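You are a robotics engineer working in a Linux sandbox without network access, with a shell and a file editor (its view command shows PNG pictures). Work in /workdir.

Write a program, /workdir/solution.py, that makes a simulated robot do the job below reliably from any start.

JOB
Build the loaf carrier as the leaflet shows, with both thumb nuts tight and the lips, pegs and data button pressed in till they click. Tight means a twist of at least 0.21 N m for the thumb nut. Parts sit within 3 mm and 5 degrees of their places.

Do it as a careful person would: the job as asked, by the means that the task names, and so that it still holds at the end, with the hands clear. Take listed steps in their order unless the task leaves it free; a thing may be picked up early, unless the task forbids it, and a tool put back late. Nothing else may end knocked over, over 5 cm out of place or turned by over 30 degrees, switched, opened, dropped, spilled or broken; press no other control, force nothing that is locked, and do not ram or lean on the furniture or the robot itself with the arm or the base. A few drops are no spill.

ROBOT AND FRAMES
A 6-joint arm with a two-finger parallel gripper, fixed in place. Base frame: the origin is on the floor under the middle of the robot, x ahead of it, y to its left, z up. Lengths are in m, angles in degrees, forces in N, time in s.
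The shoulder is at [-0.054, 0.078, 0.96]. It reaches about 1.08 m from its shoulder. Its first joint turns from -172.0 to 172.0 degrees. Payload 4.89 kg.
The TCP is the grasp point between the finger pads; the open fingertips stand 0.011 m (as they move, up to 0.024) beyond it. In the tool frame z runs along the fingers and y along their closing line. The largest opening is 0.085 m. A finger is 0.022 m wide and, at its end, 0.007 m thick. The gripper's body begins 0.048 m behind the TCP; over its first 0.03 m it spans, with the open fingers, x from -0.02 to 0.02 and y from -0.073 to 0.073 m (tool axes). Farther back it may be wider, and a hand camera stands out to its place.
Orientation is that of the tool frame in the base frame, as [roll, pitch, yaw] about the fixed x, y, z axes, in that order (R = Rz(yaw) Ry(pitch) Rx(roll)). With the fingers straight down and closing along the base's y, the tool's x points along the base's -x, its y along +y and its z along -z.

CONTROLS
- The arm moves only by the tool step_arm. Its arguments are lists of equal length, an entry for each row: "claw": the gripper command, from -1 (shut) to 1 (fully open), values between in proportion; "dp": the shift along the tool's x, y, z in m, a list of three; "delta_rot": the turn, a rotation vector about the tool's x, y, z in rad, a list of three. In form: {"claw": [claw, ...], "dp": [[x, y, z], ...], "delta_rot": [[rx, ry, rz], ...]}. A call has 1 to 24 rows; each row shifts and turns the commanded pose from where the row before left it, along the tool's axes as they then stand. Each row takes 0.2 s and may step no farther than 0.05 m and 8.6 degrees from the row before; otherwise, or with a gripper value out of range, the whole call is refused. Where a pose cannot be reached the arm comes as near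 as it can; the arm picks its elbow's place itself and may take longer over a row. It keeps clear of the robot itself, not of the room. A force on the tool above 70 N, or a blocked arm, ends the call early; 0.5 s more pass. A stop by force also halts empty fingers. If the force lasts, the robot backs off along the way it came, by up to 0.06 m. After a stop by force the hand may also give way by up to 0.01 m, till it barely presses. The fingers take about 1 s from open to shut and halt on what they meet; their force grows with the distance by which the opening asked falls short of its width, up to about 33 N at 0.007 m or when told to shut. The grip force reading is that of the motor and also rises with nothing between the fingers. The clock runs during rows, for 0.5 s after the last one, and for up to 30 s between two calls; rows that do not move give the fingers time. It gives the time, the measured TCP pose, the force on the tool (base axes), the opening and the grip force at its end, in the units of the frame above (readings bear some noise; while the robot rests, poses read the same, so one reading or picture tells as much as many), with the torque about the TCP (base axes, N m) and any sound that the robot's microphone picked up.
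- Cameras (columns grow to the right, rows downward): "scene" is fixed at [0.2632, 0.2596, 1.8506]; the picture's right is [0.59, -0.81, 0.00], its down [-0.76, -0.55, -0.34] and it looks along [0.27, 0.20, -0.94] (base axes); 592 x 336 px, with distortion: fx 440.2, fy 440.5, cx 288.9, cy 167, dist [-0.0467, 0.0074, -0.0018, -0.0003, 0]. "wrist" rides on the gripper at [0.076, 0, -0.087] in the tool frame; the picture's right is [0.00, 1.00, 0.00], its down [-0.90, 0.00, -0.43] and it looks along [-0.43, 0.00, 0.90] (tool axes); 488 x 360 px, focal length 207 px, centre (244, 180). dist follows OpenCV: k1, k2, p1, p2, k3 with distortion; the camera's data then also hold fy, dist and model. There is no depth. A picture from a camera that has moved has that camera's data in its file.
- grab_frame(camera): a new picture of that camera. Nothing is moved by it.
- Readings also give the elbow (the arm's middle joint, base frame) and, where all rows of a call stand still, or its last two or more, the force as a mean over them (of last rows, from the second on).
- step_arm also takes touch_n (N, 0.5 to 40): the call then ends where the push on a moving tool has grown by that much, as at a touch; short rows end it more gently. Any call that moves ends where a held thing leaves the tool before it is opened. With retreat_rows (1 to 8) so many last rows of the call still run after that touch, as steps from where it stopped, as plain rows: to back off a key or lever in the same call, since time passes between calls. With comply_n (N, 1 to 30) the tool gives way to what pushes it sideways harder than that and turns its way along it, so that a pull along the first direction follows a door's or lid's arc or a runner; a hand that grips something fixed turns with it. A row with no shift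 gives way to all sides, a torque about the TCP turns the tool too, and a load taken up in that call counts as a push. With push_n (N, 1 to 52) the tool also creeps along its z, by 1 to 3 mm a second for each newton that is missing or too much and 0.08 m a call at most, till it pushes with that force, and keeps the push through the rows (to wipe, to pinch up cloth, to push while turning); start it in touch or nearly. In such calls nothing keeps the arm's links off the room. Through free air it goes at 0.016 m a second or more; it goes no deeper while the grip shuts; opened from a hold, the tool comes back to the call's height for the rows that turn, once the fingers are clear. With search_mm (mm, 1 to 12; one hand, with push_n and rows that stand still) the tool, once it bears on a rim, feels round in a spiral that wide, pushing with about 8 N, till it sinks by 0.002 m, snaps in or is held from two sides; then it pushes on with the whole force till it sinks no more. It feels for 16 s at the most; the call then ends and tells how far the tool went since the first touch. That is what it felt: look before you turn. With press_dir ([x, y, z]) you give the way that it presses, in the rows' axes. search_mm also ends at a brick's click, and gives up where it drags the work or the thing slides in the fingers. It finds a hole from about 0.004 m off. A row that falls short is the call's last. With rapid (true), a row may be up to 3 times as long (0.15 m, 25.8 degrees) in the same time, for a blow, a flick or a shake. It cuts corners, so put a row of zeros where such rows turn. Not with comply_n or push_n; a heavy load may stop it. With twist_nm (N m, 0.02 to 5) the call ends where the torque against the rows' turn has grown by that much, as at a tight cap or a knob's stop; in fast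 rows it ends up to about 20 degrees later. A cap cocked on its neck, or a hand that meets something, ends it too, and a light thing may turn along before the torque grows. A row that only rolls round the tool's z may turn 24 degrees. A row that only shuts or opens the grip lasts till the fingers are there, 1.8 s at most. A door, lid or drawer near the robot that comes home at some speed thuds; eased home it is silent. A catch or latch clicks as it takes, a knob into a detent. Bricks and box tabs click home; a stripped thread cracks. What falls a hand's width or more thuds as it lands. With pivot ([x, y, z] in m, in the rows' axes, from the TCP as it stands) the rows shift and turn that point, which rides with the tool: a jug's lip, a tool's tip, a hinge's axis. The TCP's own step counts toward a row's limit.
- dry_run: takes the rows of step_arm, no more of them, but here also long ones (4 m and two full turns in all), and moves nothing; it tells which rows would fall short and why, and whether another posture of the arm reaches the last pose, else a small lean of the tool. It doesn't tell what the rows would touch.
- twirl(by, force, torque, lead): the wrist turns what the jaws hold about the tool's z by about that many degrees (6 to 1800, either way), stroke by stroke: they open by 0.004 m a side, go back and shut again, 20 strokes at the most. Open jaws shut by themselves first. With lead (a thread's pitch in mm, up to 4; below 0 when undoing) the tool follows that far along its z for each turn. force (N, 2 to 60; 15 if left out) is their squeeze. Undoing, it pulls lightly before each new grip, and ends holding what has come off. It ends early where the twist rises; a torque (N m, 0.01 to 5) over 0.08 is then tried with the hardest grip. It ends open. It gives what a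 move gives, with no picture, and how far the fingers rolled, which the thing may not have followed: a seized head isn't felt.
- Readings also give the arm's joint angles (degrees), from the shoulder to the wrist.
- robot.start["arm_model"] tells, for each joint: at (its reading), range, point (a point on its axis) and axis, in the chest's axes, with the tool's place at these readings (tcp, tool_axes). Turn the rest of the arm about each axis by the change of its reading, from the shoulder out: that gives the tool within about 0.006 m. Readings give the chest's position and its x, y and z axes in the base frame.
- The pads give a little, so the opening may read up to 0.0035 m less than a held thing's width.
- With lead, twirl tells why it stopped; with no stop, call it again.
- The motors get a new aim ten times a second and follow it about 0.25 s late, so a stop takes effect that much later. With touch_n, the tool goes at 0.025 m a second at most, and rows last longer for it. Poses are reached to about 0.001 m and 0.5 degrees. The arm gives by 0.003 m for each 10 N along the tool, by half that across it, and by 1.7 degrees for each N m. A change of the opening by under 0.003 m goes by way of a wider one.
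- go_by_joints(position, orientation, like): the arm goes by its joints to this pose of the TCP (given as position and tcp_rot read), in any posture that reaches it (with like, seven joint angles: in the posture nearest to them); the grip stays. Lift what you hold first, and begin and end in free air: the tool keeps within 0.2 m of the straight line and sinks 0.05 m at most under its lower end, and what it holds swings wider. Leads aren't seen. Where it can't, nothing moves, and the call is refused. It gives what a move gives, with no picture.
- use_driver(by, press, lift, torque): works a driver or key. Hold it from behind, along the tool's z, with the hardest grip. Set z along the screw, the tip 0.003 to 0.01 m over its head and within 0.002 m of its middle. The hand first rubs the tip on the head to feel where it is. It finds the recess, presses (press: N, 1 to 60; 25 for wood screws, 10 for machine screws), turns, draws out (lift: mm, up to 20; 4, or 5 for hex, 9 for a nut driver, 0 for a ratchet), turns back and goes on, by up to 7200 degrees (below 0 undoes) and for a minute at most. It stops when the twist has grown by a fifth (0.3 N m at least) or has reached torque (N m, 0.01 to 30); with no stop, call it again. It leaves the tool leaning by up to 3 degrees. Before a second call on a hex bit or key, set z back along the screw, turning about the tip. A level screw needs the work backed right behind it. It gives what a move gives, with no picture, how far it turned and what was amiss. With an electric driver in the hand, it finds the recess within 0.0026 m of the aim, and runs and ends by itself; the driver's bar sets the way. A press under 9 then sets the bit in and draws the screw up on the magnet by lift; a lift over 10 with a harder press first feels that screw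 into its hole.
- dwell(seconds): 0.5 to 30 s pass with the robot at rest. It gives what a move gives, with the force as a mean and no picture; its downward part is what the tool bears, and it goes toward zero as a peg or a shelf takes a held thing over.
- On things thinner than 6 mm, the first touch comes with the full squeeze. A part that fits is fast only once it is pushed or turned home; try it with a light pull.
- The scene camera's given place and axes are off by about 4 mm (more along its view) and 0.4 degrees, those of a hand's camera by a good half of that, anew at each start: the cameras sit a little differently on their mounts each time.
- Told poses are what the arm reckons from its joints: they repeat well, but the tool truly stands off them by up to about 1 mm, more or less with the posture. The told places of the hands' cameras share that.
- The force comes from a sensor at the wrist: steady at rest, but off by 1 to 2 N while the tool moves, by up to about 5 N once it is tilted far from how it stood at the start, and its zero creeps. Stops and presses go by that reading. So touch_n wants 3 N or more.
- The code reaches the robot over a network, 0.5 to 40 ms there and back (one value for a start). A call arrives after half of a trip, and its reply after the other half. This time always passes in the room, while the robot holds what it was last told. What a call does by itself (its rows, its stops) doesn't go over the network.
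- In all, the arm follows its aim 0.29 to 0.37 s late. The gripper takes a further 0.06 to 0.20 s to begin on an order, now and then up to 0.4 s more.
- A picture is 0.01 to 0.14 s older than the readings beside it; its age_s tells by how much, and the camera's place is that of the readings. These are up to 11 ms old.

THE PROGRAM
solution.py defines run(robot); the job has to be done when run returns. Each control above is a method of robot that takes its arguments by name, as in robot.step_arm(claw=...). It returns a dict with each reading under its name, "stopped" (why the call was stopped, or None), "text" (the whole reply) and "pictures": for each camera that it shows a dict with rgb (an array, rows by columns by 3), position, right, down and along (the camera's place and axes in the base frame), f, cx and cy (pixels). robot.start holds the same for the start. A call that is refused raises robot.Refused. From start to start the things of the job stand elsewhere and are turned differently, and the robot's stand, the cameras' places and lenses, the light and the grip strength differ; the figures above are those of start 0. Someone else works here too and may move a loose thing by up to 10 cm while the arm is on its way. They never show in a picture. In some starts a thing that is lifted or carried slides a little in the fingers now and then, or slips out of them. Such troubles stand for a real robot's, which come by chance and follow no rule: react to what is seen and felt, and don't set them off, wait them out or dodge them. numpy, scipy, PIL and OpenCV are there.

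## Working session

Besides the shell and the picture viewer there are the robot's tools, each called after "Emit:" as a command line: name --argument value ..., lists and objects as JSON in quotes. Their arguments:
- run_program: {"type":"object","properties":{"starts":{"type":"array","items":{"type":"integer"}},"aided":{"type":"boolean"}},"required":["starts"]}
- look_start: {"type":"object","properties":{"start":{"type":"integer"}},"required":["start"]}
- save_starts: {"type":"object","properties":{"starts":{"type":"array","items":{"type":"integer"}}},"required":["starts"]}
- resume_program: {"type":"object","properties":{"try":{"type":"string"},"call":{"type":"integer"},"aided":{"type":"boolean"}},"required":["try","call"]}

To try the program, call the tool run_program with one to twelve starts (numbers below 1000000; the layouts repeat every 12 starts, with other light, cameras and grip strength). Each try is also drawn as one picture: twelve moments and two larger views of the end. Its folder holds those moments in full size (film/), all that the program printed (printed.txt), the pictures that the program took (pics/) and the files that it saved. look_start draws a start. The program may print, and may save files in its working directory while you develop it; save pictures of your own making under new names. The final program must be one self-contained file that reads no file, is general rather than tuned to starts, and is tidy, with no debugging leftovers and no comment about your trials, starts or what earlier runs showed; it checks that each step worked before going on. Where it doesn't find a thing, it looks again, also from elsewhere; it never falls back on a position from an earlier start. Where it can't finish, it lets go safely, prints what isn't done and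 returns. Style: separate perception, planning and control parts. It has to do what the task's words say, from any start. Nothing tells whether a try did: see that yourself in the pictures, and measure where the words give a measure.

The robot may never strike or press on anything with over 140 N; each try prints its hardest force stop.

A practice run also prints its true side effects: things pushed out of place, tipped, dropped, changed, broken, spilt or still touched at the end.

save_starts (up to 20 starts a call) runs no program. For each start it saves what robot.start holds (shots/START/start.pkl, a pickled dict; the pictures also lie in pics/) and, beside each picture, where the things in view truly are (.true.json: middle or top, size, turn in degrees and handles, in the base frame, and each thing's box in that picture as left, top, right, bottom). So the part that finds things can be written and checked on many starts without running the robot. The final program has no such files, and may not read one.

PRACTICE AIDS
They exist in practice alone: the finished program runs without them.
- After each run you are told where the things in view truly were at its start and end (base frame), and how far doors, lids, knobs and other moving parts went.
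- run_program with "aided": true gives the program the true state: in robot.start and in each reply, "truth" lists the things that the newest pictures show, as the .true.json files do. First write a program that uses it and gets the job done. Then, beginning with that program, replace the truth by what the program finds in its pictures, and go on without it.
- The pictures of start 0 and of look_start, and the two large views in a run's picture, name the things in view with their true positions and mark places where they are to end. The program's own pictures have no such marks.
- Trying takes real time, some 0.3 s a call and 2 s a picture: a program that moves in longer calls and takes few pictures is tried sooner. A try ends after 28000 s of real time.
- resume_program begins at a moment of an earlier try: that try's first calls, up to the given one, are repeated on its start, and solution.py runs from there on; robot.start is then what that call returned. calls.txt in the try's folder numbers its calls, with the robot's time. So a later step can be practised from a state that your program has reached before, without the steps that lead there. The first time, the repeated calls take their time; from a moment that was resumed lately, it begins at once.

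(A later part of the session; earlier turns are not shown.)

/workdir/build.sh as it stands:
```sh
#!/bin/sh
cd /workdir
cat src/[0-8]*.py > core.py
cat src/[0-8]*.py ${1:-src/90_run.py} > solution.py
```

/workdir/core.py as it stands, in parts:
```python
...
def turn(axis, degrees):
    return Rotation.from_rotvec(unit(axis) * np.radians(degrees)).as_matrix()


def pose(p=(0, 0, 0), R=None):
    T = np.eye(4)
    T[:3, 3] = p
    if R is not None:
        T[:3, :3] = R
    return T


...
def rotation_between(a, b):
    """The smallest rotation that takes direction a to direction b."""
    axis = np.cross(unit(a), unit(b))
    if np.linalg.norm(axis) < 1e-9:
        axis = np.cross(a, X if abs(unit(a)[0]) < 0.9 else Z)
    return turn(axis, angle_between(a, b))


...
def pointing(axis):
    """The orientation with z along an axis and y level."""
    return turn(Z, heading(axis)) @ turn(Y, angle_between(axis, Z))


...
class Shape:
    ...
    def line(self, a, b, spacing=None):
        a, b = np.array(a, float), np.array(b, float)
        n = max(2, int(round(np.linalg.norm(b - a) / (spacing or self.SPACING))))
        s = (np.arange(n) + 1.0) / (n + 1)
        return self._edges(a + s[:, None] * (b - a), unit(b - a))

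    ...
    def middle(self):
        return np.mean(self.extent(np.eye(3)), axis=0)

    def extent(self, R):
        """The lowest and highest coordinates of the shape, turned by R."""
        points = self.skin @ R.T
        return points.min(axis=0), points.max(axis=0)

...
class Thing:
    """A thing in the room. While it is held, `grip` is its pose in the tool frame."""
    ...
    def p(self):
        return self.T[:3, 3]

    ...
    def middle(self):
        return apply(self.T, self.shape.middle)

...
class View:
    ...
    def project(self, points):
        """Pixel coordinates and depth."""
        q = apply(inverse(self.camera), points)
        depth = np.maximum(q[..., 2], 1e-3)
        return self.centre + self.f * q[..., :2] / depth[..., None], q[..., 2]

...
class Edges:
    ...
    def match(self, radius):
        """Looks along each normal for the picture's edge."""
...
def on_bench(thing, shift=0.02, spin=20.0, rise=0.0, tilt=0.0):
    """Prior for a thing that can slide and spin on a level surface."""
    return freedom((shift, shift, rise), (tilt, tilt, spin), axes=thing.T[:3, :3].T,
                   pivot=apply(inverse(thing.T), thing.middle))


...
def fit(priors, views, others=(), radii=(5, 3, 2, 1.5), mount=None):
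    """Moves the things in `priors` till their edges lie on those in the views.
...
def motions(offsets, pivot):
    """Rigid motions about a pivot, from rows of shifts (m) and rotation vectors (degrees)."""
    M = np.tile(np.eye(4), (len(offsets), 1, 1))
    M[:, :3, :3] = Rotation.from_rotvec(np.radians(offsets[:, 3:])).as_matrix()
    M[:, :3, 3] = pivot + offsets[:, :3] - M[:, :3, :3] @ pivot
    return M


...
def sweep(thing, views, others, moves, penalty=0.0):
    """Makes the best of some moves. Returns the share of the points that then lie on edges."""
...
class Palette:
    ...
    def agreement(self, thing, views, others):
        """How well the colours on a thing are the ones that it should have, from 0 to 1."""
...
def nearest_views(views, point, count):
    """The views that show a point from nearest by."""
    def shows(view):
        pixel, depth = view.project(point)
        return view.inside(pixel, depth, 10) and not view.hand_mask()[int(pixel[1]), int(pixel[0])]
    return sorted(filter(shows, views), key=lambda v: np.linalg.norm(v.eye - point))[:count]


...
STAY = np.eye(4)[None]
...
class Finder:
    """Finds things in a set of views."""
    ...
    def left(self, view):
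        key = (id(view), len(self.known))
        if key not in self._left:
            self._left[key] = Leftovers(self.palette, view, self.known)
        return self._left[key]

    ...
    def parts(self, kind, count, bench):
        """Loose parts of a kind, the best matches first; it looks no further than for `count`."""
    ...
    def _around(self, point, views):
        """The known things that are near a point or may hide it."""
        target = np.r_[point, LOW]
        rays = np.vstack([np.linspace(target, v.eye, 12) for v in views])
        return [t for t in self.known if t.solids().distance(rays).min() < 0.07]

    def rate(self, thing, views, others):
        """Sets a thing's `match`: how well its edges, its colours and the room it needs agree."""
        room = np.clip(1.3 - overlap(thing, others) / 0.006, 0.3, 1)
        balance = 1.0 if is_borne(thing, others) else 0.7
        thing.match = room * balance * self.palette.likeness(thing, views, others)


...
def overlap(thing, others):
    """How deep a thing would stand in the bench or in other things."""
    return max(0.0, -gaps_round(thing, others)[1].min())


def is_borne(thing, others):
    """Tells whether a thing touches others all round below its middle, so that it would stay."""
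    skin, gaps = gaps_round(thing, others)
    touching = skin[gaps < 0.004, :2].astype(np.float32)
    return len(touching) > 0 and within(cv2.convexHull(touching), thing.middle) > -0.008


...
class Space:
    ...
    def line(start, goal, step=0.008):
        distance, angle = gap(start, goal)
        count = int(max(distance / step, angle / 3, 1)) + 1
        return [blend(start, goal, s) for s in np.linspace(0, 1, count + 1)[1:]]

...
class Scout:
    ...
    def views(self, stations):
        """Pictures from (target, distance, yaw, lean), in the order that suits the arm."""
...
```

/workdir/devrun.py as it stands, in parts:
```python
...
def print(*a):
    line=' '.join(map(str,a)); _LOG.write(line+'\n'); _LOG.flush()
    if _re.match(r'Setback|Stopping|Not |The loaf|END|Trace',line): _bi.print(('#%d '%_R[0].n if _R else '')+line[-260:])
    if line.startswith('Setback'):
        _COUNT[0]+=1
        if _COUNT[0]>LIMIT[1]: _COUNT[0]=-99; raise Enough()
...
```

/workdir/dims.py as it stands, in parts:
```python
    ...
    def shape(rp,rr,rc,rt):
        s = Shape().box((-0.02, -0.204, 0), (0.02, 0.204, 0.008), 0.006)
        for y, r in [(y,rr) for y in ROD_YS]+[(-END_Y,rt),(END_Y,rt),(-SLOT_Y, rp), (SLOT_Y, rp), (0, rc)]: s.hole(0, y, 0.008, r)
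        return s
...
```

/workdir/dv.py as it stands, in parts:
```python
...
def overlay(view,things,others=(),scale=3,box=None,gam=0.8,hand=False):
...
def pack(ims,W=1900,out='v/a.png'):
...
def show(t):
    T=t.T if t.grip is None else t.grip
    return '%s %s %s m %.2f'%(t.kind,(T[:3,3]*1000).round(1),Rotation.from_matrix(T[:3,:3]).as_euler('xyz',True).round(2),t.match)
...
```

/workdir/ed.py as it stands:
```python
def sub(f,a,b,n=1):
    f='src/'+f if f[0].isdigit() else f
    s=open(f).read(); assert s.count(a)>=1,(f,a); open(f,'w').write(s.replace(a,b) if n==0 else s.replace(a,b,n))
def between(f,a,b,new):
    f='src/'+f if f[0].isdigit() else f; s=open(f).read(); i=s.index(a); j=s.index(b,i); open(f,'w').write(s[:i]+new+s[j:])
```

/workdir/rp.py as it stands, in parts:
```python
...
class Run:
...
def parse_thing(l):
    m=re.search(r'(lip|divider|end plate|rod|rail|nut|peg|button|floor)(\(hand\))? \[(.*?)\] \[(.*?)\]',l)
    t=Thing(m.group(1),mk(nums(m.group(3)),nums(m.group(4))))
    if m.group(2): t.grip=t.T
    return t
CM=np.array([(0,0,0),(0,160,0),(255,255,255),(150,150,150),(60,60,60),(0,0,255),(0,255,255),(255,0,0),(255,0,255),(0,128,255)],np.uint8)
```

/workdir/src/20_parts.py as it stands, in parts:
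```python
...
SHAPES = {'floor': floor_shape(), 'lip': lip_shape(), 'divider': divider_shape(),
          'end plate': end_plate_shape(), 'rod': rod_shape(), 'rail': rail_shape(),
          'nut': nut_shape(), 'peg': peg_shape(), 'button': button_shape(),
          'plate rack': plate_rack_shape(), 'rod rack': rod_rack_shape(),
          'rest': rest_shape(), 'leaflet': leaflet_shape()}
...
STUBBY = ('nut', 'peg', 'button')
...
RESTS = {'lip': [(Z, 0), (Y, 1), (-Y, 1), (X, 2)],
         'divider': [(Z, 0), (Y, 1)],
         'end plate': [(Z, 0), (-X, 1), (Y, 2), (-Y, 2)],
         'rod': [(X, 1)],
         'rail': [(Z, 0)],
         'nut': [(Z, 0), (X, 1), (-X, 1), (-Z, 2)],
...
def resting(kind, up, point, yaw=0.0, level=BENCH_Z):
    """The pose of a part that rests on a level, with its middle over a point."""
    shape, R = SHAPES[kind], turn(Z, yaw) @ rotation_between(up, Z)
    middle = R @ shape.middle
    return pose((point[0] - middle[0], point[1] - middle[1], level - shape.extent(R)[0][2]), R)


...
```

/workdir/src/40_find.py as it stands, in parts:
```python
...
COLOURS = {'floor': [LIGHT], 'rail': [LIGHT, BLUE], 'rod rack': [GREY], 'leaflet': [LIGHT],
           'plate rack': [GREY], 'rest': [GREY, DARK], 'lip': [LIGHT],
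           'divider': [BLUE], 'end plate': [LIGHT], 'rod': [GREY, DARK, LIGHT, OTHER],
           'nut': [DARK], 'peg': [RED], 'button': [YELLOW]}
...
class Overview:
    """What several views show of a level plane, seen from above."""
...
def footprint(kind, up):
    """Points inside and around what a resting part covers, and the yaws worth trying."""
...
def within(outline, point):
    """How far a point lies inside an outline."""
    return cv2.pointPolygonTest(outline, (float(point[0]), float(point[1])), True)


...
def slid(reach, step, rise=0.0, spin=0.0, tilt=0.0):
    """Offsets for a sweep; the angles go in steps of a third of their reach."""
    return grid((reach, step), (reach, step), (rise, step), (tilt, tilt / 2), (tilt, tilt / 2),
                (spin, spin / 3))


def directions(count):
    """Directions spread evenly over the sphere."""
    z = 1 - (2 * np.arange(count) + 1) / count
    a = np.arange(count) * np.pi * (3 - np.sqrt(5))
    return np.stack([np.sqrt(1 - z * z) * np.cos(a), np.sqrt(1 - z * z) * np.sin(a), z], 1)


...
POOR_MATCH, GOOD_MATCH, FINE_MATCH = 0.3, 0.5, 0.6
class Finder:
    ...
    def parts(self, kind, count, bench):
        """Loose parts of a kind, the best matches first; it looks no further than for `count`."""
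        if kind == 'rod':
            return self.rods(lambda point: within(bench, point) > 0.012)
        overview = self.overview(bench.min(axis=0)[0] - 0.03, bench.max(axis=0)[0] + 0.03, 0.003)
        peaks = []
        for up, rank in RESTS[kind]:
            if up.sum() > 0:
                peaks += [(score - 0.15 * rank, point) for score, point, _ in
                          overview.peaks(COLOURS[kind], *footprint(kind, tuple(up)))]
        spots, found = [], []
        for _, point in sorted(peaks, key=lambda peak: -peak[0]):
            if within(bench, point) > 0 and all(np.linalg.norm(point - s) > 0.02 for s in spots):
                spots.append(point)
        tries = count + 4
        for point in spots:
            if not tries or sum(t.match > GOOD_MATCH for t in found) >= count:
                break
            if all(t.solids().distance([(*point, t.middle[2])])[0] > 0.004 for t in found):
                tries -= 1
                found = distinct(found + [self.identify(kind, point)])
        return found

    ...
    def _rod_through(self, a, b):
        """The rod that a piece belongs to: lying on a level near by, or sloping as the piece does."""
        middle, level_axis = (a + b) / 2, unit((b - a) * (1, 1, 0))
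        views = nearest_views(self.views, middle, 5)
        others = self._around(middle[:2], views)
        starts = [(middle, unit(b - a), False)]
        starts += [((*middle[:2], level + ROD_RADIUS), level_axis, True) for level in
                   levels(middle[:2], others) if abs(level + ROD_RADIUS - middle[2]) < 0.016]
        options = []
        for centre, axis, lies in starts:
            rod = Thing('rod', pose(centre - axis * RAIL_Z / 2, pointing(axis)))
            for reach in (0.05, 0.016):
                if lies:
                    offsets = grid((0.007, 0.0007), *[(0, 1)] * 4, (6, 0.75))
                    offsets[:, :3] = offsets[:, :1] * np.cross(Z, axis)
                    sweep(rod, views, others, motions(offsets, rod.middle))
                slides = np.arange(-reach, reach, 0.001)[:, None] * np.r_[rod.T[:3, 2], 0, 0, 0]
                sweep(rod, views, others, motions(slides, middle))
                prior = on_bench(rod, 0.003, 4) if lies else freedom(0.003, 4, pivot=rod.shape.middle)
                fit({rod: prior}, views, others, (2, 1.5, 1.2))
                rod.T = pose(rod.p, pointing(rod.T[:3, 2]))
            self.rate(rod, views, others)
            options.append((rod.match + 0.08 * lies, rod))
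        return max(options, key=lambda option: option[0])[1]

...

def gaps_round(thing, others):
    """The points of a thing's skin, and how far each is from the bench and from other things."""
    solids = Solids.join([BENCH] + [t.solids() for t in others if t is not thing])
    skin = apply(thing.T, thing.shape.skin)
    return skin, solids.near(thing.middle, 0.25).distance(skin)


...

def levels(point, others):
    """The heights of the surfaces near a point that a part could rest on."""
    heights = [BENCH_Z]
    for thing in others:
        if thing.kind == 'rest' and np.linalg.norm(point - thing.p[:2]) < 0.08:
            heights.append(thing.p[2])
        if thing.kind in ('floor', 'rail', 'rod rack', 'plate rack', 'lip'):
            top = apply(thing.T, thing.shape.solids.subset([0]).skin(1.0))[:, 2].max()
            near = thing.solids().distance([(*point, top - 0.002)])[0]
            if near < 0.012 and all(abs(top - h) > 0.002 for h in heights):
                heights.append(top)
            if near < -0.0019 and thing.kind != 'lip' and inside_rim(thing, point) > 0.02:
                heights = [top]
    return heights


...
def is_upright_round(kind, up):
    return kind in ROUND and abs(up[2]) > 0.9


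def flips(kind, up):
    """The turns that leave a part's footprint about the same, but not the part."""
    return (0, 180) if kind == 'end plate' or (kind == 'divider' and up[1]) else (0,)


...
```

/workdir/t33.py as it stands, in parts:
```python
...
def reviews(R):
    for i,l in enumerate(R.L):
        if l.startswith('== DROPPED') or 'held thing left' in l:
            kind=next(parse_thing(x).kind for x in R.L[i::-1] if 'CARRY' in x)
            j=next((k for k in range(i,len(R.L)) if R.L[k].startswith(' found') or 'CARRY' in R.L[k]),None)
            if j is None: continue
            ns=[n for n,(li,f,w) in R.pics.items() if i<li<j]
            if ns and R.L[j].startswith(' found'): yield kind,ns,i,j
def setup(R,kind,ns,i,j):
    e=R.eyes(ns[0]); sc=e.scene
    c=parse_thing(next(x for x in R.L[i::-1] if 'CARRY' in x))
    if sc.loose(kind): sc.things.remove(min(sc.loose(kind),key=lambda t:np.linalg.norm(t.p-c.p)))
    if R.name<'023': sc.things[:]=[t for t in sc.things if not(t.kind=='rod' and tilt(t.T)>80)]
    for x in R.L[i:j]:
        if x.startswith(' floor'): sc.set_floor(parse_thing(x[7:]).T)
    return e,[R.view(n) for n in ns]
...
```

```bash
cd /workdir; cat t33.py; cat t10.py; cat t34.py; cat rp.py; cat dv.py
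```

```text
# replay of reviews after drops: t33.py kind run ...
from rp import *
import time
def reviews(R):
    for i,l in enumerate(R.L):
        if l.startswith('== DROPPED') or 'held thing left' in l:
            kind=next(parse_thing(x).kind for x in R.L[i::-1] if 'CARRY' in x)
            j=next((k for k in range(i,len(R.L)) if R.L[k].startswith(' found') or 'CARRY' in R.L[k]),None)
            if j is None: continue
            ns=[n for n,(li,f,w) in R.pics.items() if i<li<j]
            if ns and R.L[j].startswith(' found'): yield kind,ns,i,j
def setup(R,kind,ns,i,j):
    e=R.eyes(ns[0]); sc=e.scene
    c=parse_thing(next(x for x in R.L[i::-1] if 'CARRY' in x))
    if sc.loose(kind): sc.things.remove(min(sc.loose(kind),key=lambda t:np.linalg.norm(t.p-c.p)))
    if R.name<'023': sc.things[:]=[t for t in sc.things if not(t.kind=='rod' and tilt(t.T)>80)]
    for x in R.L[i:j]:
        if x.startswith(' floor'): sc.set_floor(parse_thing(x[7:]).T)
    return e,[R.view(n) for n in ns]
if __name__=='__main__':
    ims=[]
    for spec in sys.argv[2:]:
        R=Run(spec)
        for kind,ns,i,j in reviews(R):
            if sys.argv[1] not in('all',kind) and not(sys.argv[1]=='other' and kind!='rod'): continue
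            e,V=setup(R,kind,ns,i,j); t0=time.time()
            f=Finder(e.palette,V,e.scene.things); out=f.parts(kind,max(e.scene.missing(kind),1),e.scene.bench)
            print(spec[-2:],ns[0],kind,'%.1fs'%(time.time()-t0),' | '.join('%s t%.0f m%.2f'%((t.middle*1000).round(),tilt(t.T),t.match) for t in out),'   WAS',re.sub(r' +',' ',R.L[j][7:90]))
            v=nearest_views(V,out[0].middle,1)[0] if out else V[-3]
            im=overlay(v,out,e.scene.things,scale=1)
            for a,b in f.left(v).lines: cv2.line(im,tuple(a.astype(int)),tuple(b.astype(int)),(0,0,255),1)
            ims.append(im)
    pack(ims,W=1970)
from dv import *
import time,sys,pickle
exec(open('oracle.txt').read())
class R: pass
def eyes_for(scene,m):
    e=Eyes.__new__(Eyes); e.scene,e.mount=scene,m; return e
for s in map(int,sys.argv[1:]):
    m=Mount(); A=load_views(f'runs/016_start{s}/pics/*_wrist.png',m); t0=time.time(); sc=Scene(); e=eyes_for(sc,m)
    out=e.find_fixtures(A[1:5]); e.calibrate(A); out.append('min %.2f'%min(t.match for t in sc.loose('rod','divider','rail')))
    for k in ('lip','nut','peg','button'):
        e.find_parts(k,A); n=len(PLACES[k])
        ref=[l[:2] for l in LIPS[s%12]] if k=='lip' else SMALL[s%12][{'nut':0,'peg':2,'button':4}[k]:][:n]
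        for t in sc.loose(k):
            d=np.linalg.norm(np.array(ref)-t.middle[:2],axis=1).min()
            out.append('%s%s %.2f z%.0f t%.0f'%(k[:3],' BAD%.0f'%(d*1000) if d>0.009 else '',t.match,(t.middle[2]-0.74)*1000,tilt(t.T)))
        if sc.missing(k): out.append('MISSING '+k)
    print(s,'%.0fs'%(time.time()-t0),' | '.join(out))
    pickle.dump((m.error,[(t.kind,t.T) for t in sc.things],sc.bench),open(f'/tmp/all{s}.pkl','wb'))
from t33 import *
ims=[]
for name,n0,p,yaw in (('022_start19',377,(745,307),96.4),('022_start19',503,(736,-111),None),('022_start15',310,(865,377),90),('022_start23',376,(744,297),75)):
    R=Run(name)
    for kind,ns,i,j in reviews(R):
        if ns[0]==n0: break
    e,V=setup(R,kind,ns,i,j); P=np.r_[np.array(p)/1000,0.746]
    for v in nearest_views(V,P,3):
        c=v.project(P)[0].astype(int); x0,y0=np.clip(c-40,0,v.size-80)
        im=overlay(v,[e.scene.one('leaflet')],(),scale=4,box=(x0,y0,x0+80,y0+80)); q=((v.project(P)[0]+0.5-(x0,y0))*4).astype(int)
        cv2.circle(im,tuple(q),int(4*0.006*v.f/v.project(P)[1]),(0,255,255),1); ims.append(im)
R=Run('022_start15'); e=R.eyes(132); l=e.scene.one('leaflet')
for n in (133,765,767):
    v=R.view(n); im=overlay(v,[l],(),scale=1); m=v.cover(l.solids()).astype(np.uint8); cv2.drawContours(im,cv2.findContours(m,cv2.RETR_LIST,cv2.CHAIN_APPROX_SIMPLE)[0],-1,(0,0,255),1); ims.append(im)
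pack(ims,W=1970)
# replay helpers for logged runs
from dv import *
import pickle,re,os,sys
def nums(s): return np.array(re.findall(r'-?\d+\.?\d*',s),float)
def mk(p,e): return pose(p/1000,Rotation.from_euler('xyz',e,True).as_matrix())
class Run:
    def __init__(s,name):
        s.name=name; s.L=open(f'runs/{name}/log.txt').read().split('\n'); s.st=pickle.load(open(f'runs/{name}/states.pkl','rb'))
        files=sorted(glob.glob(f'runs/{name}/pics/*_wrist.png'),key=lambda f:int(os.path.basename(f).split('_')[0]))[1:]
        s.pics={}; w=85.3; k=0
        for i,l in enumerate(s.L):
            m=re.search(r' w(\d+\.\d)',l)
            if m and l.startswith('  #'): w=float(m.group(1))
            if l.endswith(' pic') and k<len(files): s.pics[int(l.split()[0][1:])]=(i,files[k],w/1000); k+=1
        s.first=s.st[min(s.st)]; s.mount=Mount(); s.mount.error=s.first['mount']
    def view(s,n):
        i,f,w=s.pics[n]; v=View(load_cam(f),None,w,s.mount); v.tool=v.told@inverse(s.first['seat']); return v
    def eyes(s,n):
        st=s.st[max(k for k in s.st if k<=n)]; sc=Scene(bench=st['bench'])
        for k,T,pl,fa in st['things']:
            t=Thing(k,T); t.place,t.fast=pl,fa; sc.things.append(t)
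        e=Eyes.__new__(Eyes); e.scene=sc; e.mount=s.mount; e.palette=Palette.__new__(Palette); e.palette.bench=st['palette']; return e
    def hovers(s):
        for n,(i,f,w) in s.pics.items():
            if i+3<len(s.L) and s.L[i+2].startswith(' hand ') and s.L[i+3].startswith(' floor'):
                m=re.match(r' hand slid=\w+ (.*)\(hand\) \[(.*?)\] \[(.*?)\]',s.L[i+2]); kind=m.group(1); G=mk(nums(m.group(2)),nums(m.group(3)))
                m=re.match(r' floor \S+ floor \[(.*?)\] \[(.*?)\]',s.L[i+3]); F=mk(nums(m.group(1)),nums(m.group(2)))
                lefts=[]
                for l in s.L[i+4:i+40]:
                    if l.startswith(' left'): lefts.append(float(l.split()[1]))
                    if 'SEARCH' in l: lefts.append('S')
                    if l.endswith('pic'): break
                yield n,kind,G,F,lefts
def parse_thing(l):
    m=re.search(r'(lip|divider|end plate|rod|rail|nut|peg|button|floor)(\(hand\))? \[(.*?)\] \[(.*?)\]',l)
    t=Thing(m.group(1),mk(nums(m.group(3)),nums(m.group(4))))
    if m.group(2): t.grip=t.T
    return t
CM=np.array([(0,0,0),(0,160,0),(255,255,255),(150,150,150),(60,60,60),(0,0,255),(0,255,255),(255,0,0),(255,0,255),(0,128,255)],np.uint8)
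from core import *
np.set_printoptions(suppress=True,linewidth=200)
import core, json, glob
from dev import load_cam, sheet
CIT=pose((0.0756,0,-0.0866),np.stack([(0,1,0),unit((-0.9029,0,-0.4299)),unit((-0.4299,0,0.9029))],1))
def load_views(pat,mount,opening=0.0853):
    out=[]
    for f in (sorted(glob.glob(pat)) if isinstance(pat,str) else pat):
        v=View(load_cam(f),None,opening,mount); v.tool=v.told@inverse(CIT); v.name=f; out.append(v)
    return out
def overlay(view,things,others=(),scale=3,box=None,gam=0.8,hand=False):
    im=cv2.resize(view.rgb[:,:,::-1],None,fx=scale,fy=scale,interpolation=cv2.INTER_CUBIC); im=(255*(im/255.)**gam).astype(np.uint8)
    allp=[]
    for t in things:
        e=Edges(t,view,list(others)+list(things))
        if not len(e): continue
        e.match(1.5); px=view.project(apply(t.pose_in(view),e.local))[0]; allp.append(px)
        for p,ok,w in zip(px,e.found&(np.abs(e.offset)<0.9),e.weight):
            cv2.circle(im,tuple(np.round(((p+0.5)*scale-0.5)*8).astype(int)),8,((0,255,0) if w>0.5 else (255,255,0)) if ok else (255,0,255),-1,cv2.LINE_AA,3)
    if hand:
        m=cv2.resize(view.hand_mask().astype(np.uint8),None,fx=scale,fy=scale,interpolation=cv2.INTER_NEAREST); cv2.drawContours(im,cv2.findContours(m,cv2.RETR_LIST,cv2.CHAIN_APPROX_SIMPLE)[0],-1,(0,255,255),1)
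    if box=='auto':
        if not allp: return im[:20,:20]
        p=np.vstack(allp); box=(max(0,int(p[:,0].min())-12),max(0,int(p[:,1].min())-12),int(p[:,0].max())+12,int(p[:,1].max())+12)
    if box: im=im[box[1]*scale:box[3]*scale,box[0]*scale:box[2]*scale]
    return im
import os
if os.path.exists("v/a.png") and not os.environ.get("KEEP"): os.rename("v/a.png","v/old.png")
def pack(ims,W=1900,out='v/a.png'):
    rows=[];cur=[];w=0
    for im in list(ims)+[None]:
        if cur and (im is None or w+im.shape[1]>W):
            h=max(i.shape[0] for i in cur); r=np.zeros((h+4,W,3),np.uint8);x=0
            for i in cur: r[:i.shape[0],x:x+i.shape[1]]=i[:,:W];x+=i.shape[1]+4
            rows.append(r);cur=[];w=0
        if im is not None: cur.append(im);w+=im.shape[1]+4
    cv2.imwrite(out,np.vstack(rows))
def show(t):
    T=t.T if t.grip is None else t.grip
    return '%s %s %s m %.2f'%(t.kind,(T[:3,3]*1000).round(1),Rotation.from_matrix(T[:3,:3]).as_euler('xyz',True).round(2),t.match)
def mshow(m): d=difference(np.eye(4),m.error); return 'mount %s %s'%((d[:3]*1000).round(2),np.degrees(d[3:]).round(3))
RAIL={0:(0.455,0.425),1:(0.555,0.375),2:(0.455,0.425),3:(0.505,0.375),4:(0.555,0.375),5:(0.455,0.425),6:(0.555,0.425),7:(0.455,0.375),8:(0.455,0.475),9:(0.405,0.125),10:(0.405,0.425),11:(0.405,0.425)}
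FLOOR={0:(.656,.44,1),1:(.752,.403,1),2:(.65,.425,0),3:(.714,.358,1),4:(.75,.375,0),5:(.654,.462,-1),6:(.75,.406,1),7:(.65,.375,0),8:(.634,.498,2),9:(.581,.12,0),10:(.628,.431,4),11:(.636,.37,0)}
def true_world(s):
    rx,ry=RAIL[s%12];fx,fy,fa=FLOOR[s%12];o=np.array([rx,ry,0])
    W=[Thing('floor',pose((fx,fy,0.756),turn(Z,fa))),Thing('rail',pose(o+(0,0,0.752)))]
    W+=[Thing('divider',pose(o+(0.035,y,0.756))) for y in (0.305,0.385)]+[Thing('end plate',pose(o+(0.205,y,0.744))) for y in (0.305,0.385)]
    W+=[Thing('rod',pose(o+(x,y,0.756))) for x in (0.16,0.22) for y in (-0.287,-0.345,-0.403)]
    W+=[Thing('plate rack',pose(o+(0.131,0.345,0.756))),Thing('rod rack',pose(o+(0.115,-0.345,0.756))),Thing('rest',pose(o+(0,0,0.752)))]
    return W
```

```bash
cd /workdir; diff src_bak3/40_find.py src/40_find.py | sed -n 1,400p | grep -n "^<" | sed -n 1,200p | cut -c1-140 | grep -n -A28 "_leaning\|def identify" | head -120; sed -n '/def identify/,/def _around/p' src_bak3/40_find.py
```

```text
    def identify(self, kind, point):
        """Works out how a part lies that is seen near a point of the bench."""
        views = nearest_views(self.views, np.r_[point, LOW], 5)
        if not views:
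            return None
        colours = [self.palette.unexplained(v, self.known) for v in views]
        others = self._around(point, views)
        options = []
        for level, (up, _) in itertools.product(levels(point, others), RESTS[kind]):
            low, high = SHAPES[kind].extent(rotation_between(up, Z))
            reach = (high - low).max() / 2 + 0.04
            local = Overview(views, colours, level + 0.7 * (high - low)[2], point - reach,
                             point + reach, 0.002)
            peaks = [p for p in local.peaks(COLOURS[kind], *footprint(kind, tuple(up)))
                     if np.linalg.norm(p[1] - point) < 0.025]
            for (_, centre, yaw), flip in itertools.product(peaks[:1], flips(kind, up)):
                thing = Thing(kind, resting(kind, up, centre, yaw + flip, level))
                spin = 0 if is_upright_round(kind, up) else min(24, 0.25 / reach ** 1.5 / 2)
                moves = motions(slid(0.0075, 0.0015, spin=spin), thing.middle)
                options.append((sweep(thing, views, others, moves), thing))
        options = [t for _, t in sorted(options, key=lambda o: -o[0])[:4]]
        for thing in options:
            fit({thing: on_bench(thing, 0.003, 5, 0.0005)}, views, others, (2, 1.5, 1.2))
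            self.rate(thing, views, others)
        best = max(options, key=lambda t: t.match, default=None)
        if best and POOR_MATCH / 2 < best.match < FINE_MATCH:
            leaning = self._leaning(best, views, others)
            if leaning.match > best.match + 0.08:
                return leaning
        return best

    def _leaning(self, guess, views, others):
        """The best match among the poses in which a part leans on something."""
        kind, options = guess.kind, []
        if kind in STUBBY:
            turns = [turn(Z, heading(d)) @ turn(Y, angle_between(d, Z)) for d in directions(90)]
        else:
            along = guess.T[:3, np.argmax(np.ptp(guess.shape.skin, axis=0))]
            turns = [turn(np.cross(along, Z) + 1e-6 * X, a) @ turn(along, b) @ guess.T[:3, :3]
                     for a in range(-30, 31, 5) for b in ((0,) if kind == 'rod' else (-30, 0, 30))]
        for R in turns:
            thing = Thing(kind, pose(guess.middle - R @ guess.shape.middle, R))
            moves = motions(slid(0.005, 0.0025, rise=0.005 if kind in STUBBY else 0.02), thing.middle)
            options.append((sweep(thing, views[:3], others, moves), thing))
        options = [t for _, t in sorted(options, key=lambda o: -o[0])[:5]]
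        for thing in options:
            for reach, angle in ((0.003, 10), (0.001, 4)):
                sweep(thing, views, others, motions(slid(reach, reach / 2, reach), thing.middle))
                sweep(thing, views, others, motions(grid(*[(0, 1)] * 3, *[(angle, angle / 2)] * 3),
                                                    thing.middle))
            fit({thing: freedom(0.003, 6, pivot=thing.shape.middle)}, views, others, (2, 1.5, 1.2))
            if kind in ROUND:
                axis = thing.T[:3, 2]
                thing.T = pose(thing.p, turn(Z, heading(axis)) @ turn(Y, angle_between(axis, Z)))
            self.rate(thing, views, others)
        return max(options, key=lambda t: t.match)

    def _around(self, point, views):
```

```bash
cd /workdir; cat > t35.py <<'E'
from t33 import *
import core
for name,n0,kind,org in (('022_start15',48,'lip',None),('022_start23',235,'divider',None),('022_start19',487,'button',None)):
    R=Run(name)
    for k,ns,i,j in reviews(R):
        if ns[0]==n0: break
    e,V=setup(R,k,ns,i,j); was=parse_thing(R.L[j]); print(name,R.L[j][:100])
    f=Finder(e.palette,V,e.scene.things)
    vs=nearest_views(V,was.middle,5); oth=f._around(was.middle[:2],vs)
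    f.rate(was,vs,oth); print(' was: rate %.2f edges %.2f agree %.2f overlap %.1f borne %s'%(was.match,sweep(was,vs,oth,STAY),e.palette.agreement(was,vs,oth),overlap(was,oth)*1000,is_borne(was,oth)),(was.middle*1000).round())
    o=Finder.identify; ol=Finder._leaning
    def idn(s,kind,p):
        r=o(s,kind,p); print('  identify',(p*1000).round(),r and show(r)); return r
    def ln(s,g,v,ot):
        r=ol(s,g,v,ot); print('   leaning from',show(g),'->',show(r)); return r
    Finder.identify=idn; Finder._leaning=ln
    f.parts(kind,1,e.scene.bench)
    Finder.identify=o; Finder._leaning=ol
E
python3 t35.py
```

```text
022_start15  found lip [699.3 147.9 764.3] [-150.4  -88.6  129.1] m0.61 (2.1s)
 was: rate 0.61 edges 0.61 agree 1.00 overlap 0.0 borne True [692. 151. 764.]
  identify [693. 138.] lip [705.2 156.8 747.2] [-22.88 -90.     0.  ] m 0.14
   leaning from lip [700.7 181.3 804.3] [-90.    -0.   -26.06] m 0.21 -> lip [702.1 179.8 808. ] [-90.8   -0.19 -16.57] m 0.35
  identify [708. 198.] lip [702.1 179.8 808. ] [-90.8   -0.19 -16.57] m 0.35
  identify [504.  30.] None
  identify [693.   3.] None
  identify [ 966. -249.] None
022_start23  found divider [469.  615.6 753. ] [  89.7  -15.  -156.7] m0.74
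 was: rate 0.74 edges 0.79 agree 1.00 overlap 2.2 borne True [457. 645. 753.]
   leaning from divider [449.3 680.3 745.1] [90.    0.   15.45] m 0.36 -> divider [444.1 673.9 753.5] [91.47 18.   23.48] m 0.27
  identify [457. 643.] divider [449.3 680.3 745.1] [90.    0.   15.45] m 0.36
  identify [334. 565.] divider [336.7 586.9 751. ] [ -0.    -0.   -41.49] m 0.02
  identify [334. 676.] divider [356.7 677.1 751. ] [ 0.    0.   -4.04] m 0.06
  identify [334. 604.] divider [309.4 610.7 751. ] [  0.     0.   -39.64] m 0.02
  identify [334. 631.] None
022_start19  found button [809.7 286.7 756. ] [-180.   -0.  180.] m0.66
 was: rate 0.66 edges 0.66 agree 1.00 overlap 0.0 borne True [810. 287. 752.]
  identify [808. 287.] button [812.7 290.2 752.2] [ 51.93 -90.     0.  ] m 0.75/workdir/core.py:1151: UserWarning: Gimbal lock detected. Setting third angle to zero since it is not possible to uniquely determine all angles.
  found = distinct(found + [self.identify(kind, point)])
```

```bash
cd /workdir; cat > t36.py <<'E'
from t33 import *
ims=[]
for name,n0,kind,org in (('022_start15',48,'lip',None),('022_start23',235,'divider',None),('022_start19',487,'button',None)):
    R=Run(name)
    for k,ns,i,j in reviews(R):
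        if ns[0]==n0: break
    e,V=setup(R,k,ns,i,j); was=parse_thing(R.L[j])
    f=Finder(e.palette,V,e.scene.things)
    for v in nearest_views(V,was.middle,2):
        c=v.project(was.middle)[0].astype(int); h=120 if kind!='button' else 30; x0,y0=np.clip(c-h,0,v.size-2*h); s=2 if h>50 else 8
        box=(x0,y0,x0+2*h,y0+2*h)
        im=overlay(v,[was] if kind!='button' else [],e.scene.things,scale=s,box=box); ims.append(im)
        cm=CM[f.left(v).colours].copy()
        for a,b in f.left(v).lines: cv2.line(cm,tuple(a.astype(int)),tuple(b.astype(int)),(0,0,255),1)
        ims.append(cv2.resize(cm[y0:y0+2*h,x0:x0+2*h],None,fx=s,fy=s,interpolation=cv2.INTER_NEAREST))
pack(ims,W=1970)
E
python3 t36.py
```

```text
(no output)
```

View /workdir/v/a.png

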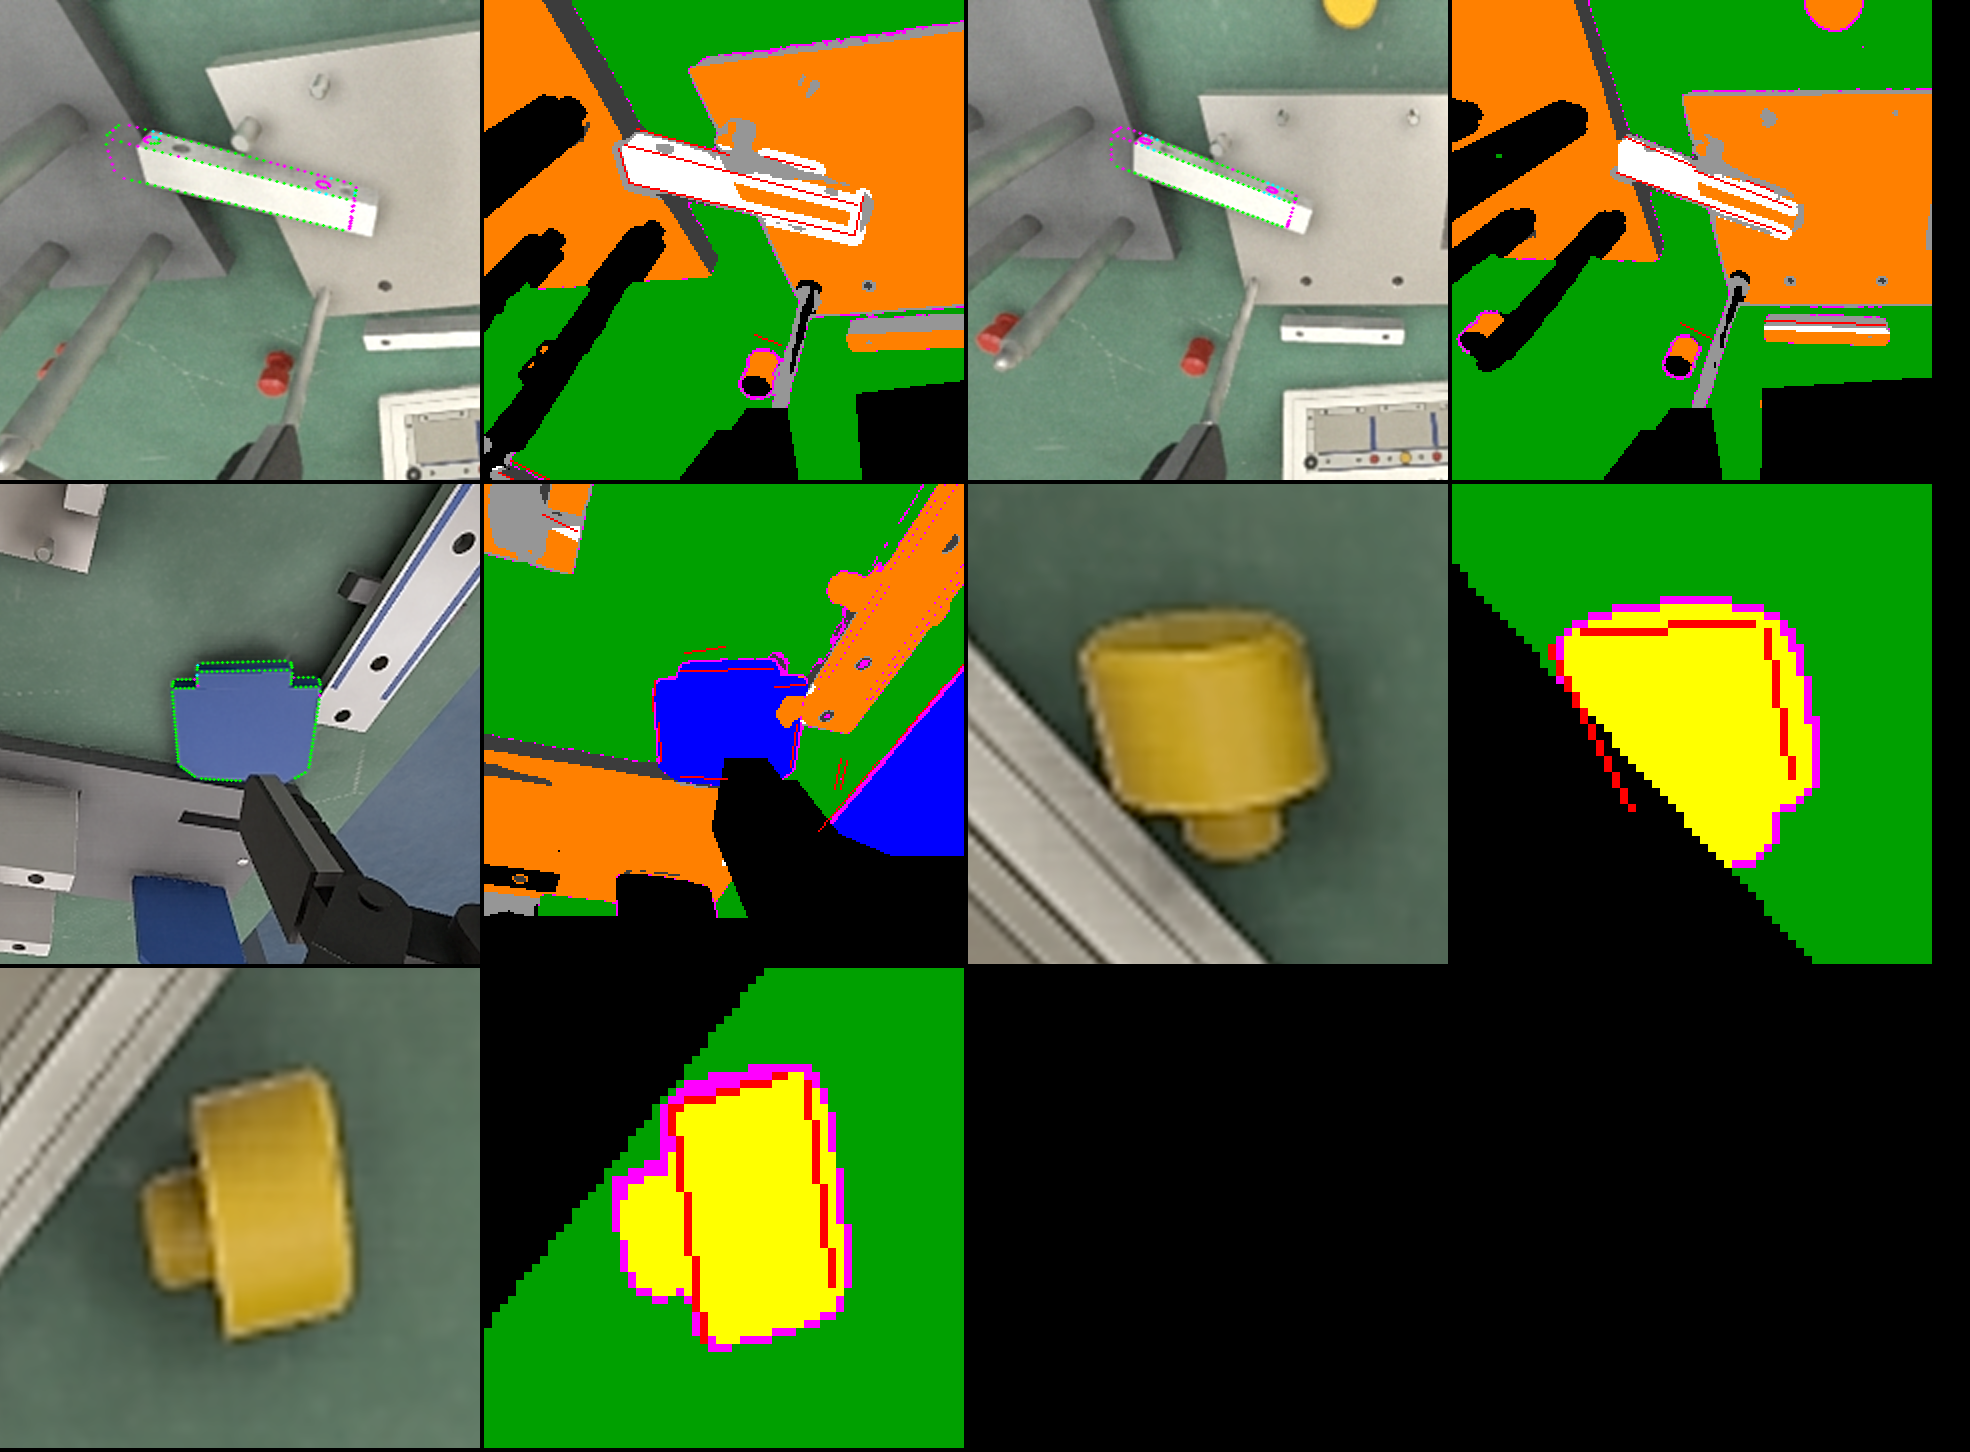

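```bash
cd /workdir; cat > e1.py <<'E'
from ed import *
between('40_find.py',"        options = []\n        for level, (up, _) in itertools.product(levels(point, others), RESTS[kind]):","        for thing in options:\n            for reach, angle in ((0.003, 10)",'''        options, length = [], np.ptp(SHAPES[kind].skin, axis=0).max()
        for level, (up, _) in itertools.product(levels(point, others, max(length / 2, 0.012)), RESTS[kind]):
            low, high = SHAPES[kind].extent(rotation_between(up, Z))
            reach = (high - low).max() / 2 + 0.04
            local = Overview(views, colours, level + 0.7 * (high - low)[2], point - reach,
                             point + reach, 0.002)
            peaks = [p for p in local.peaks(COLOURS[kind], *footprint(kind, tuple(up)))
                     if np.linalg.norm(p[1] - point) < max(0.025, length / 2)]
            for (_, centre, yaw), flip in itertools.product(peaks[:1], flips(kind, up)):
                thing = Thing(kind, resting(kind, up, centre, yaw + flip, level))
                spin = 0 if is_upright_round(kind, up) else min(24, 0.25 / reach ** 1.5 / 2)
                merit = sweep(thing, views, others, motions(slid(0.0075, 0.0015, spin=spin), thing.middle))
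                options.append((merit if kind in STUBBY else slide_lengthwise(thing, views, others), thing))
        options = [t for _, t in sorted(options, key=lambda o: -o[0])[:4]]
        for thing in options:
            fit({thing: on_bench(thing, 0.003, 5, 0.0005)}, views, others, (2, 1.5, 1.2))
            self.rate(thing, views, others)
        options.sort(key=lambda t: -t.match)
        if options and POOR_MATCH / 2 < options[0].match < FINE_MATCH:
            leaning = self._leaning(options[:1 if kind in STUBBY else 2], views, others)
            if leaning.match > options[0].match + 0.08:
                return leaning
        return next(iter(options), None)

    def _leaning(self, guesses, views, others):
        """The best match among the poses in which a part leans on something."""
        kind, options = guesses[0].kind, []
        for guess in guesses:
            along = long_axis(guess)
            turns = ([pointing(d) for d in directions(90)] if kind in STUBBY else
                     [turn(np.cross(along, Z) + 1e-6 * X, a) @ turn(along, b) @ guess.T[:3, :3]
                      for a in range(-30, 31, 5) for b in range(-30, 31, 15)])
            moves = motions(slid(0.005, 0.0025, rise=0.005 if kind in STUBBY else 0.02), guess.middle)
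            for R in turns:
                thing = Thing(kind, pose(guess.middle - R @ guess.shape.middle, R))
                options.append((sweep(thing, views[:3], others, moves), thing))
        options = [t for _, t in sorted(options, key=lambda o: -o[0])[:6]]
''')
sub('40_find.py','''def gaps_round(thing, others):''','''def long_axis(thing):
    return thing.T[:3, np.argmax(np.ptp(thing.shape.skin, axis=0))]


def slide_lengthwise(thing, views, others, reach=0.02):
    """Shifts a long part along itself to where its ends fit best; returns the match."""
    slides = np.arange(-reach, reach, 0.001)[:, None] * np.r_[long_axis(thing), 0, 0, 0]
    return sweep(thing, views, others, motions(slides, thing.middle))


def gaps_round(thing, others):''')
sub('40_find.py','''                slides = np.arange(-reach, reach, 0.001)[:, None] * np.r_[rod.T[:3, 2], 0, 0, 0]
                sweep(rod, views, others, motions(slides, middle))
''','''                slide_lengthwise(rod, views, others, reach)
''')
sub('40_find.py','''def levels(point, others):''','''def levels(point, others, reach):''')
sub('40_find.py','''            if near < 0.012 and all(''','''            if near < reach and all(''')
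sub('40_find.py','''levels(middle[:2], others) if''','''levels(middle[:2], others, 0.05) if''')
sub('40_find.py','''            if within(bench, point) > 0 and all(''','''            if within(bench, point) > 0.008 and all(''')
sub('40_find.py','''            for reach, angle in ((0.003, 10), (0.001, 4)):
''','''            for reach, angle in ((0.003, 10), (0.001, 4)):
                slide_lengthwise(thing, views, others, 4 * reach)
''')
E
python3 e1.py; ./build.sh devrun.py; python3 t35.py 2>&1 | grep -v Gimbal; python3 t33.py all 022_start12 022_start15 022_start19 022_start23 2>&1 | grep -v "Gimbal\|found = " | cut -c1-200
```

```text
  found = distinct(found + [self.identify(kind, point)])
022_start15  found lip [699.3 147.9 764.3] [-150.4  -88.6  129.1] m0.61 (2.1s)
 was: rate 0.61 edges 0.61 agree 1.00 overlap 0.0 borne True [692. 151. 764.]
  identify [693. 138.] lip [703.2 158.  763.8] [-20.86 -90.     0.  ] m 0.81
022_start23  found divider [469.  615.6 753. ] [  89.7  -15.  -156.7] m0.74
 was: rate 0.74 edges 0.79 agree 1.00 overlap 2.2 borne True [457. 645. 753.]
Traceback (most recent call last):
  File "/workdir/t35.py", line 17, in <module>
    f.parts(kind,1,e.scene.bench)
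    ~~~~~~~^^^^^^^^^^^^^^^^^^^^^^
  File "/workdir/core.py", line 1151, in parts
    found = distinct(found + [self.identify(kind, point)])
                              ~~~~~~~~~~~~~^^^^^^^^^^^^^
  File "/workdir/t35.py", line 13, in idn
    r=o(s,kind,p); print('  identify',(p*1000).round(),r and show(r)); return r
  File "/workdir/core.py", line 1224, in identify
    leaning = self._leaning(options[:1 if kind in STUBBY else 2], views, others)
  File "/workdir/t35.py", line 15, in ln
    r=ol(s,g,v,ot); print('   leaning from',show(g),'->',show(r)); return r
                                            ~~~~^^^
  File "/workdir/dv.py", line 39, in show
    T=t.T if t.grip is None else t.grip
             ^^^^^^
AttributeError: 'list' object has no attribute 'grip'
12 47 lip 1.3s [521. 303. 748.] t0 m0.91    WAS lip [521.2 302.8 740. ] [ -0. 0. -15.2] m0.91
12 131 divider 6.9s [523. 629. 753.] t86 m0.76    WAS divider [512.7 658.6 750.4] [ 85.9 -10.8 20.6] m0.77 (2.2s)
12 503 rod 3.9s [690. 521. 763.] t90 m0.61 | [ 613. 1007.  760.] t75 m0.51    WAS rod [719.4 802.9 761.8] [ -0.1 -90. 0. ] m0.62 (1.9s)
12 525 rod 4.5s [711. 543. 763.] t71 m0.65 | [682. 520. 763.] t90 m0.52    WAS rod [719.3 723.3 761.5] [ -0.2 -90. 0. ] m0.49 (3.3s)
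15 48 lip 1.8s [696. 161. 764.] t90 m0.81    WAS lip [699.3 147.9 764.3] [-150.4 -88.6 129.1] m0.61 (2.1s)
15 202 divider 1.1s [588. 423. 744.] t90 m0.79    WAS divider [611.4 444. 743.5] [ 90. -0. -48.5] m0.79
15 310 rod 3.0s [887. 338. 746.] t90 m0.44    WAS rod [771.7 752.2 761.6] [ -0.2 -90. 0. ] m0.82
15 332 rod 0.5s [ 702. -251.  746.] t90 m0.35    WAS rod [ 960.4 -249.9 745.7] [ 0.3 -90. 0. ] m0.60
15 692 nut 2.2s [747. 143. 755.] t64 m0.58    WAS nut [742.3 150.4 751.9] [ 0. 65.3 -60.9] m0.57 (2.1s)
15 733 nut 2.7s [763. 144. 754.] t65 m0.59 | [ 739. -244.  754.] t35 m0.33    WAS 
15 759 nut 2.3s [811. 122. 749.] t180 m0.76 | [1007. -241.  755.] t154 m0.40 | [1059. -249.  749.] t0 m0.32    WAS nut [811. 122.3 758.8] [ 180. 0. -180.] m0.67 (3.0s)
19 47 lip 0.9s [ 523. -114.  748.] t0 m0.91    WAS lip [ 523.5 -114.2 740. ] [ 0. -0. -46.5] m0.91
19 112 divider 1.1s [532. 495. 744.] t90 m0.77    WAS divider [538.7 525.3 744. ] [ 90. -0. -12.7] m0.76
19 181 divider 0.8s [528. 503. 744.] t90 m0.80    WAS 
19 196 divider 0.8s [529. 504. 744.] t90 m0.79    WAS 
19 377 rod 2.9s [743. 307. 746.] t90 m0.53    WAS rod [718.8 751.8 761.8] [ -0. -90. 0.] m0.79 (1.6s)
19 399 rod 3.0s [743. 307. 746.] t90 m0.57 | [950.  81. 746.] t90 m0.57    WAS rod [752.3 249.6 745.4] [-83.6 -90. 0. ] m0.59 (2.7s)
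19 487 button 0.5s [810. 287. 752.] t90 m0.75    WAS button [809.7 286.7 756. ] [-180. -0. 180.] m0.66
19 503 rod 1.1s [ 735. -112.  746.] t90 m0.63 | [ 724. -104.  762.] t90 m0.35    WAS rod [955.1 29. 745.5] [-85.1 -90. 0. ] m0.54
23 136 lip 1.7s [465. 476. 748.] t0 m0.91    WAS lip [464.9 475.9 740.2] [-0. 0. -3.9] m0.91
23 190 nut 2.3s [509. 232. 755.] t56 m0.65 | [1025. 1029.  750.] t0 m0.30    WAS nut [516.3 231.4 749.3] [ 0. 55.4 173.9] m0.65 (2.0s)
23 235 divider 2.3s [457. 644. 754.] t90 m0.80    WAS divider [469. 615.6 753. ] [ 89.7 -15. -156.7] m0.74
23 354 rod 2.7s [777. 422. 746.] t90 m0.66    WAS rod [689.8 722.4 761.8] [ 0. -90. 0.] m0.56
23 376 rod 3.1s [777. 422. 746.] t90 m0.69 | [744. 296. 746.] t90 m0.55 | [742. 306. 763.] t90 m0.36    WAS rod [667. 681.8 761.7] [ 0.1 -90. 0. ] m0.52
23 781 button 0.3s [489. -53. 751.] t0 m0.67    WAS button [489.4 -53.2 747. ] [-0. 0. 0.] m0.67
```

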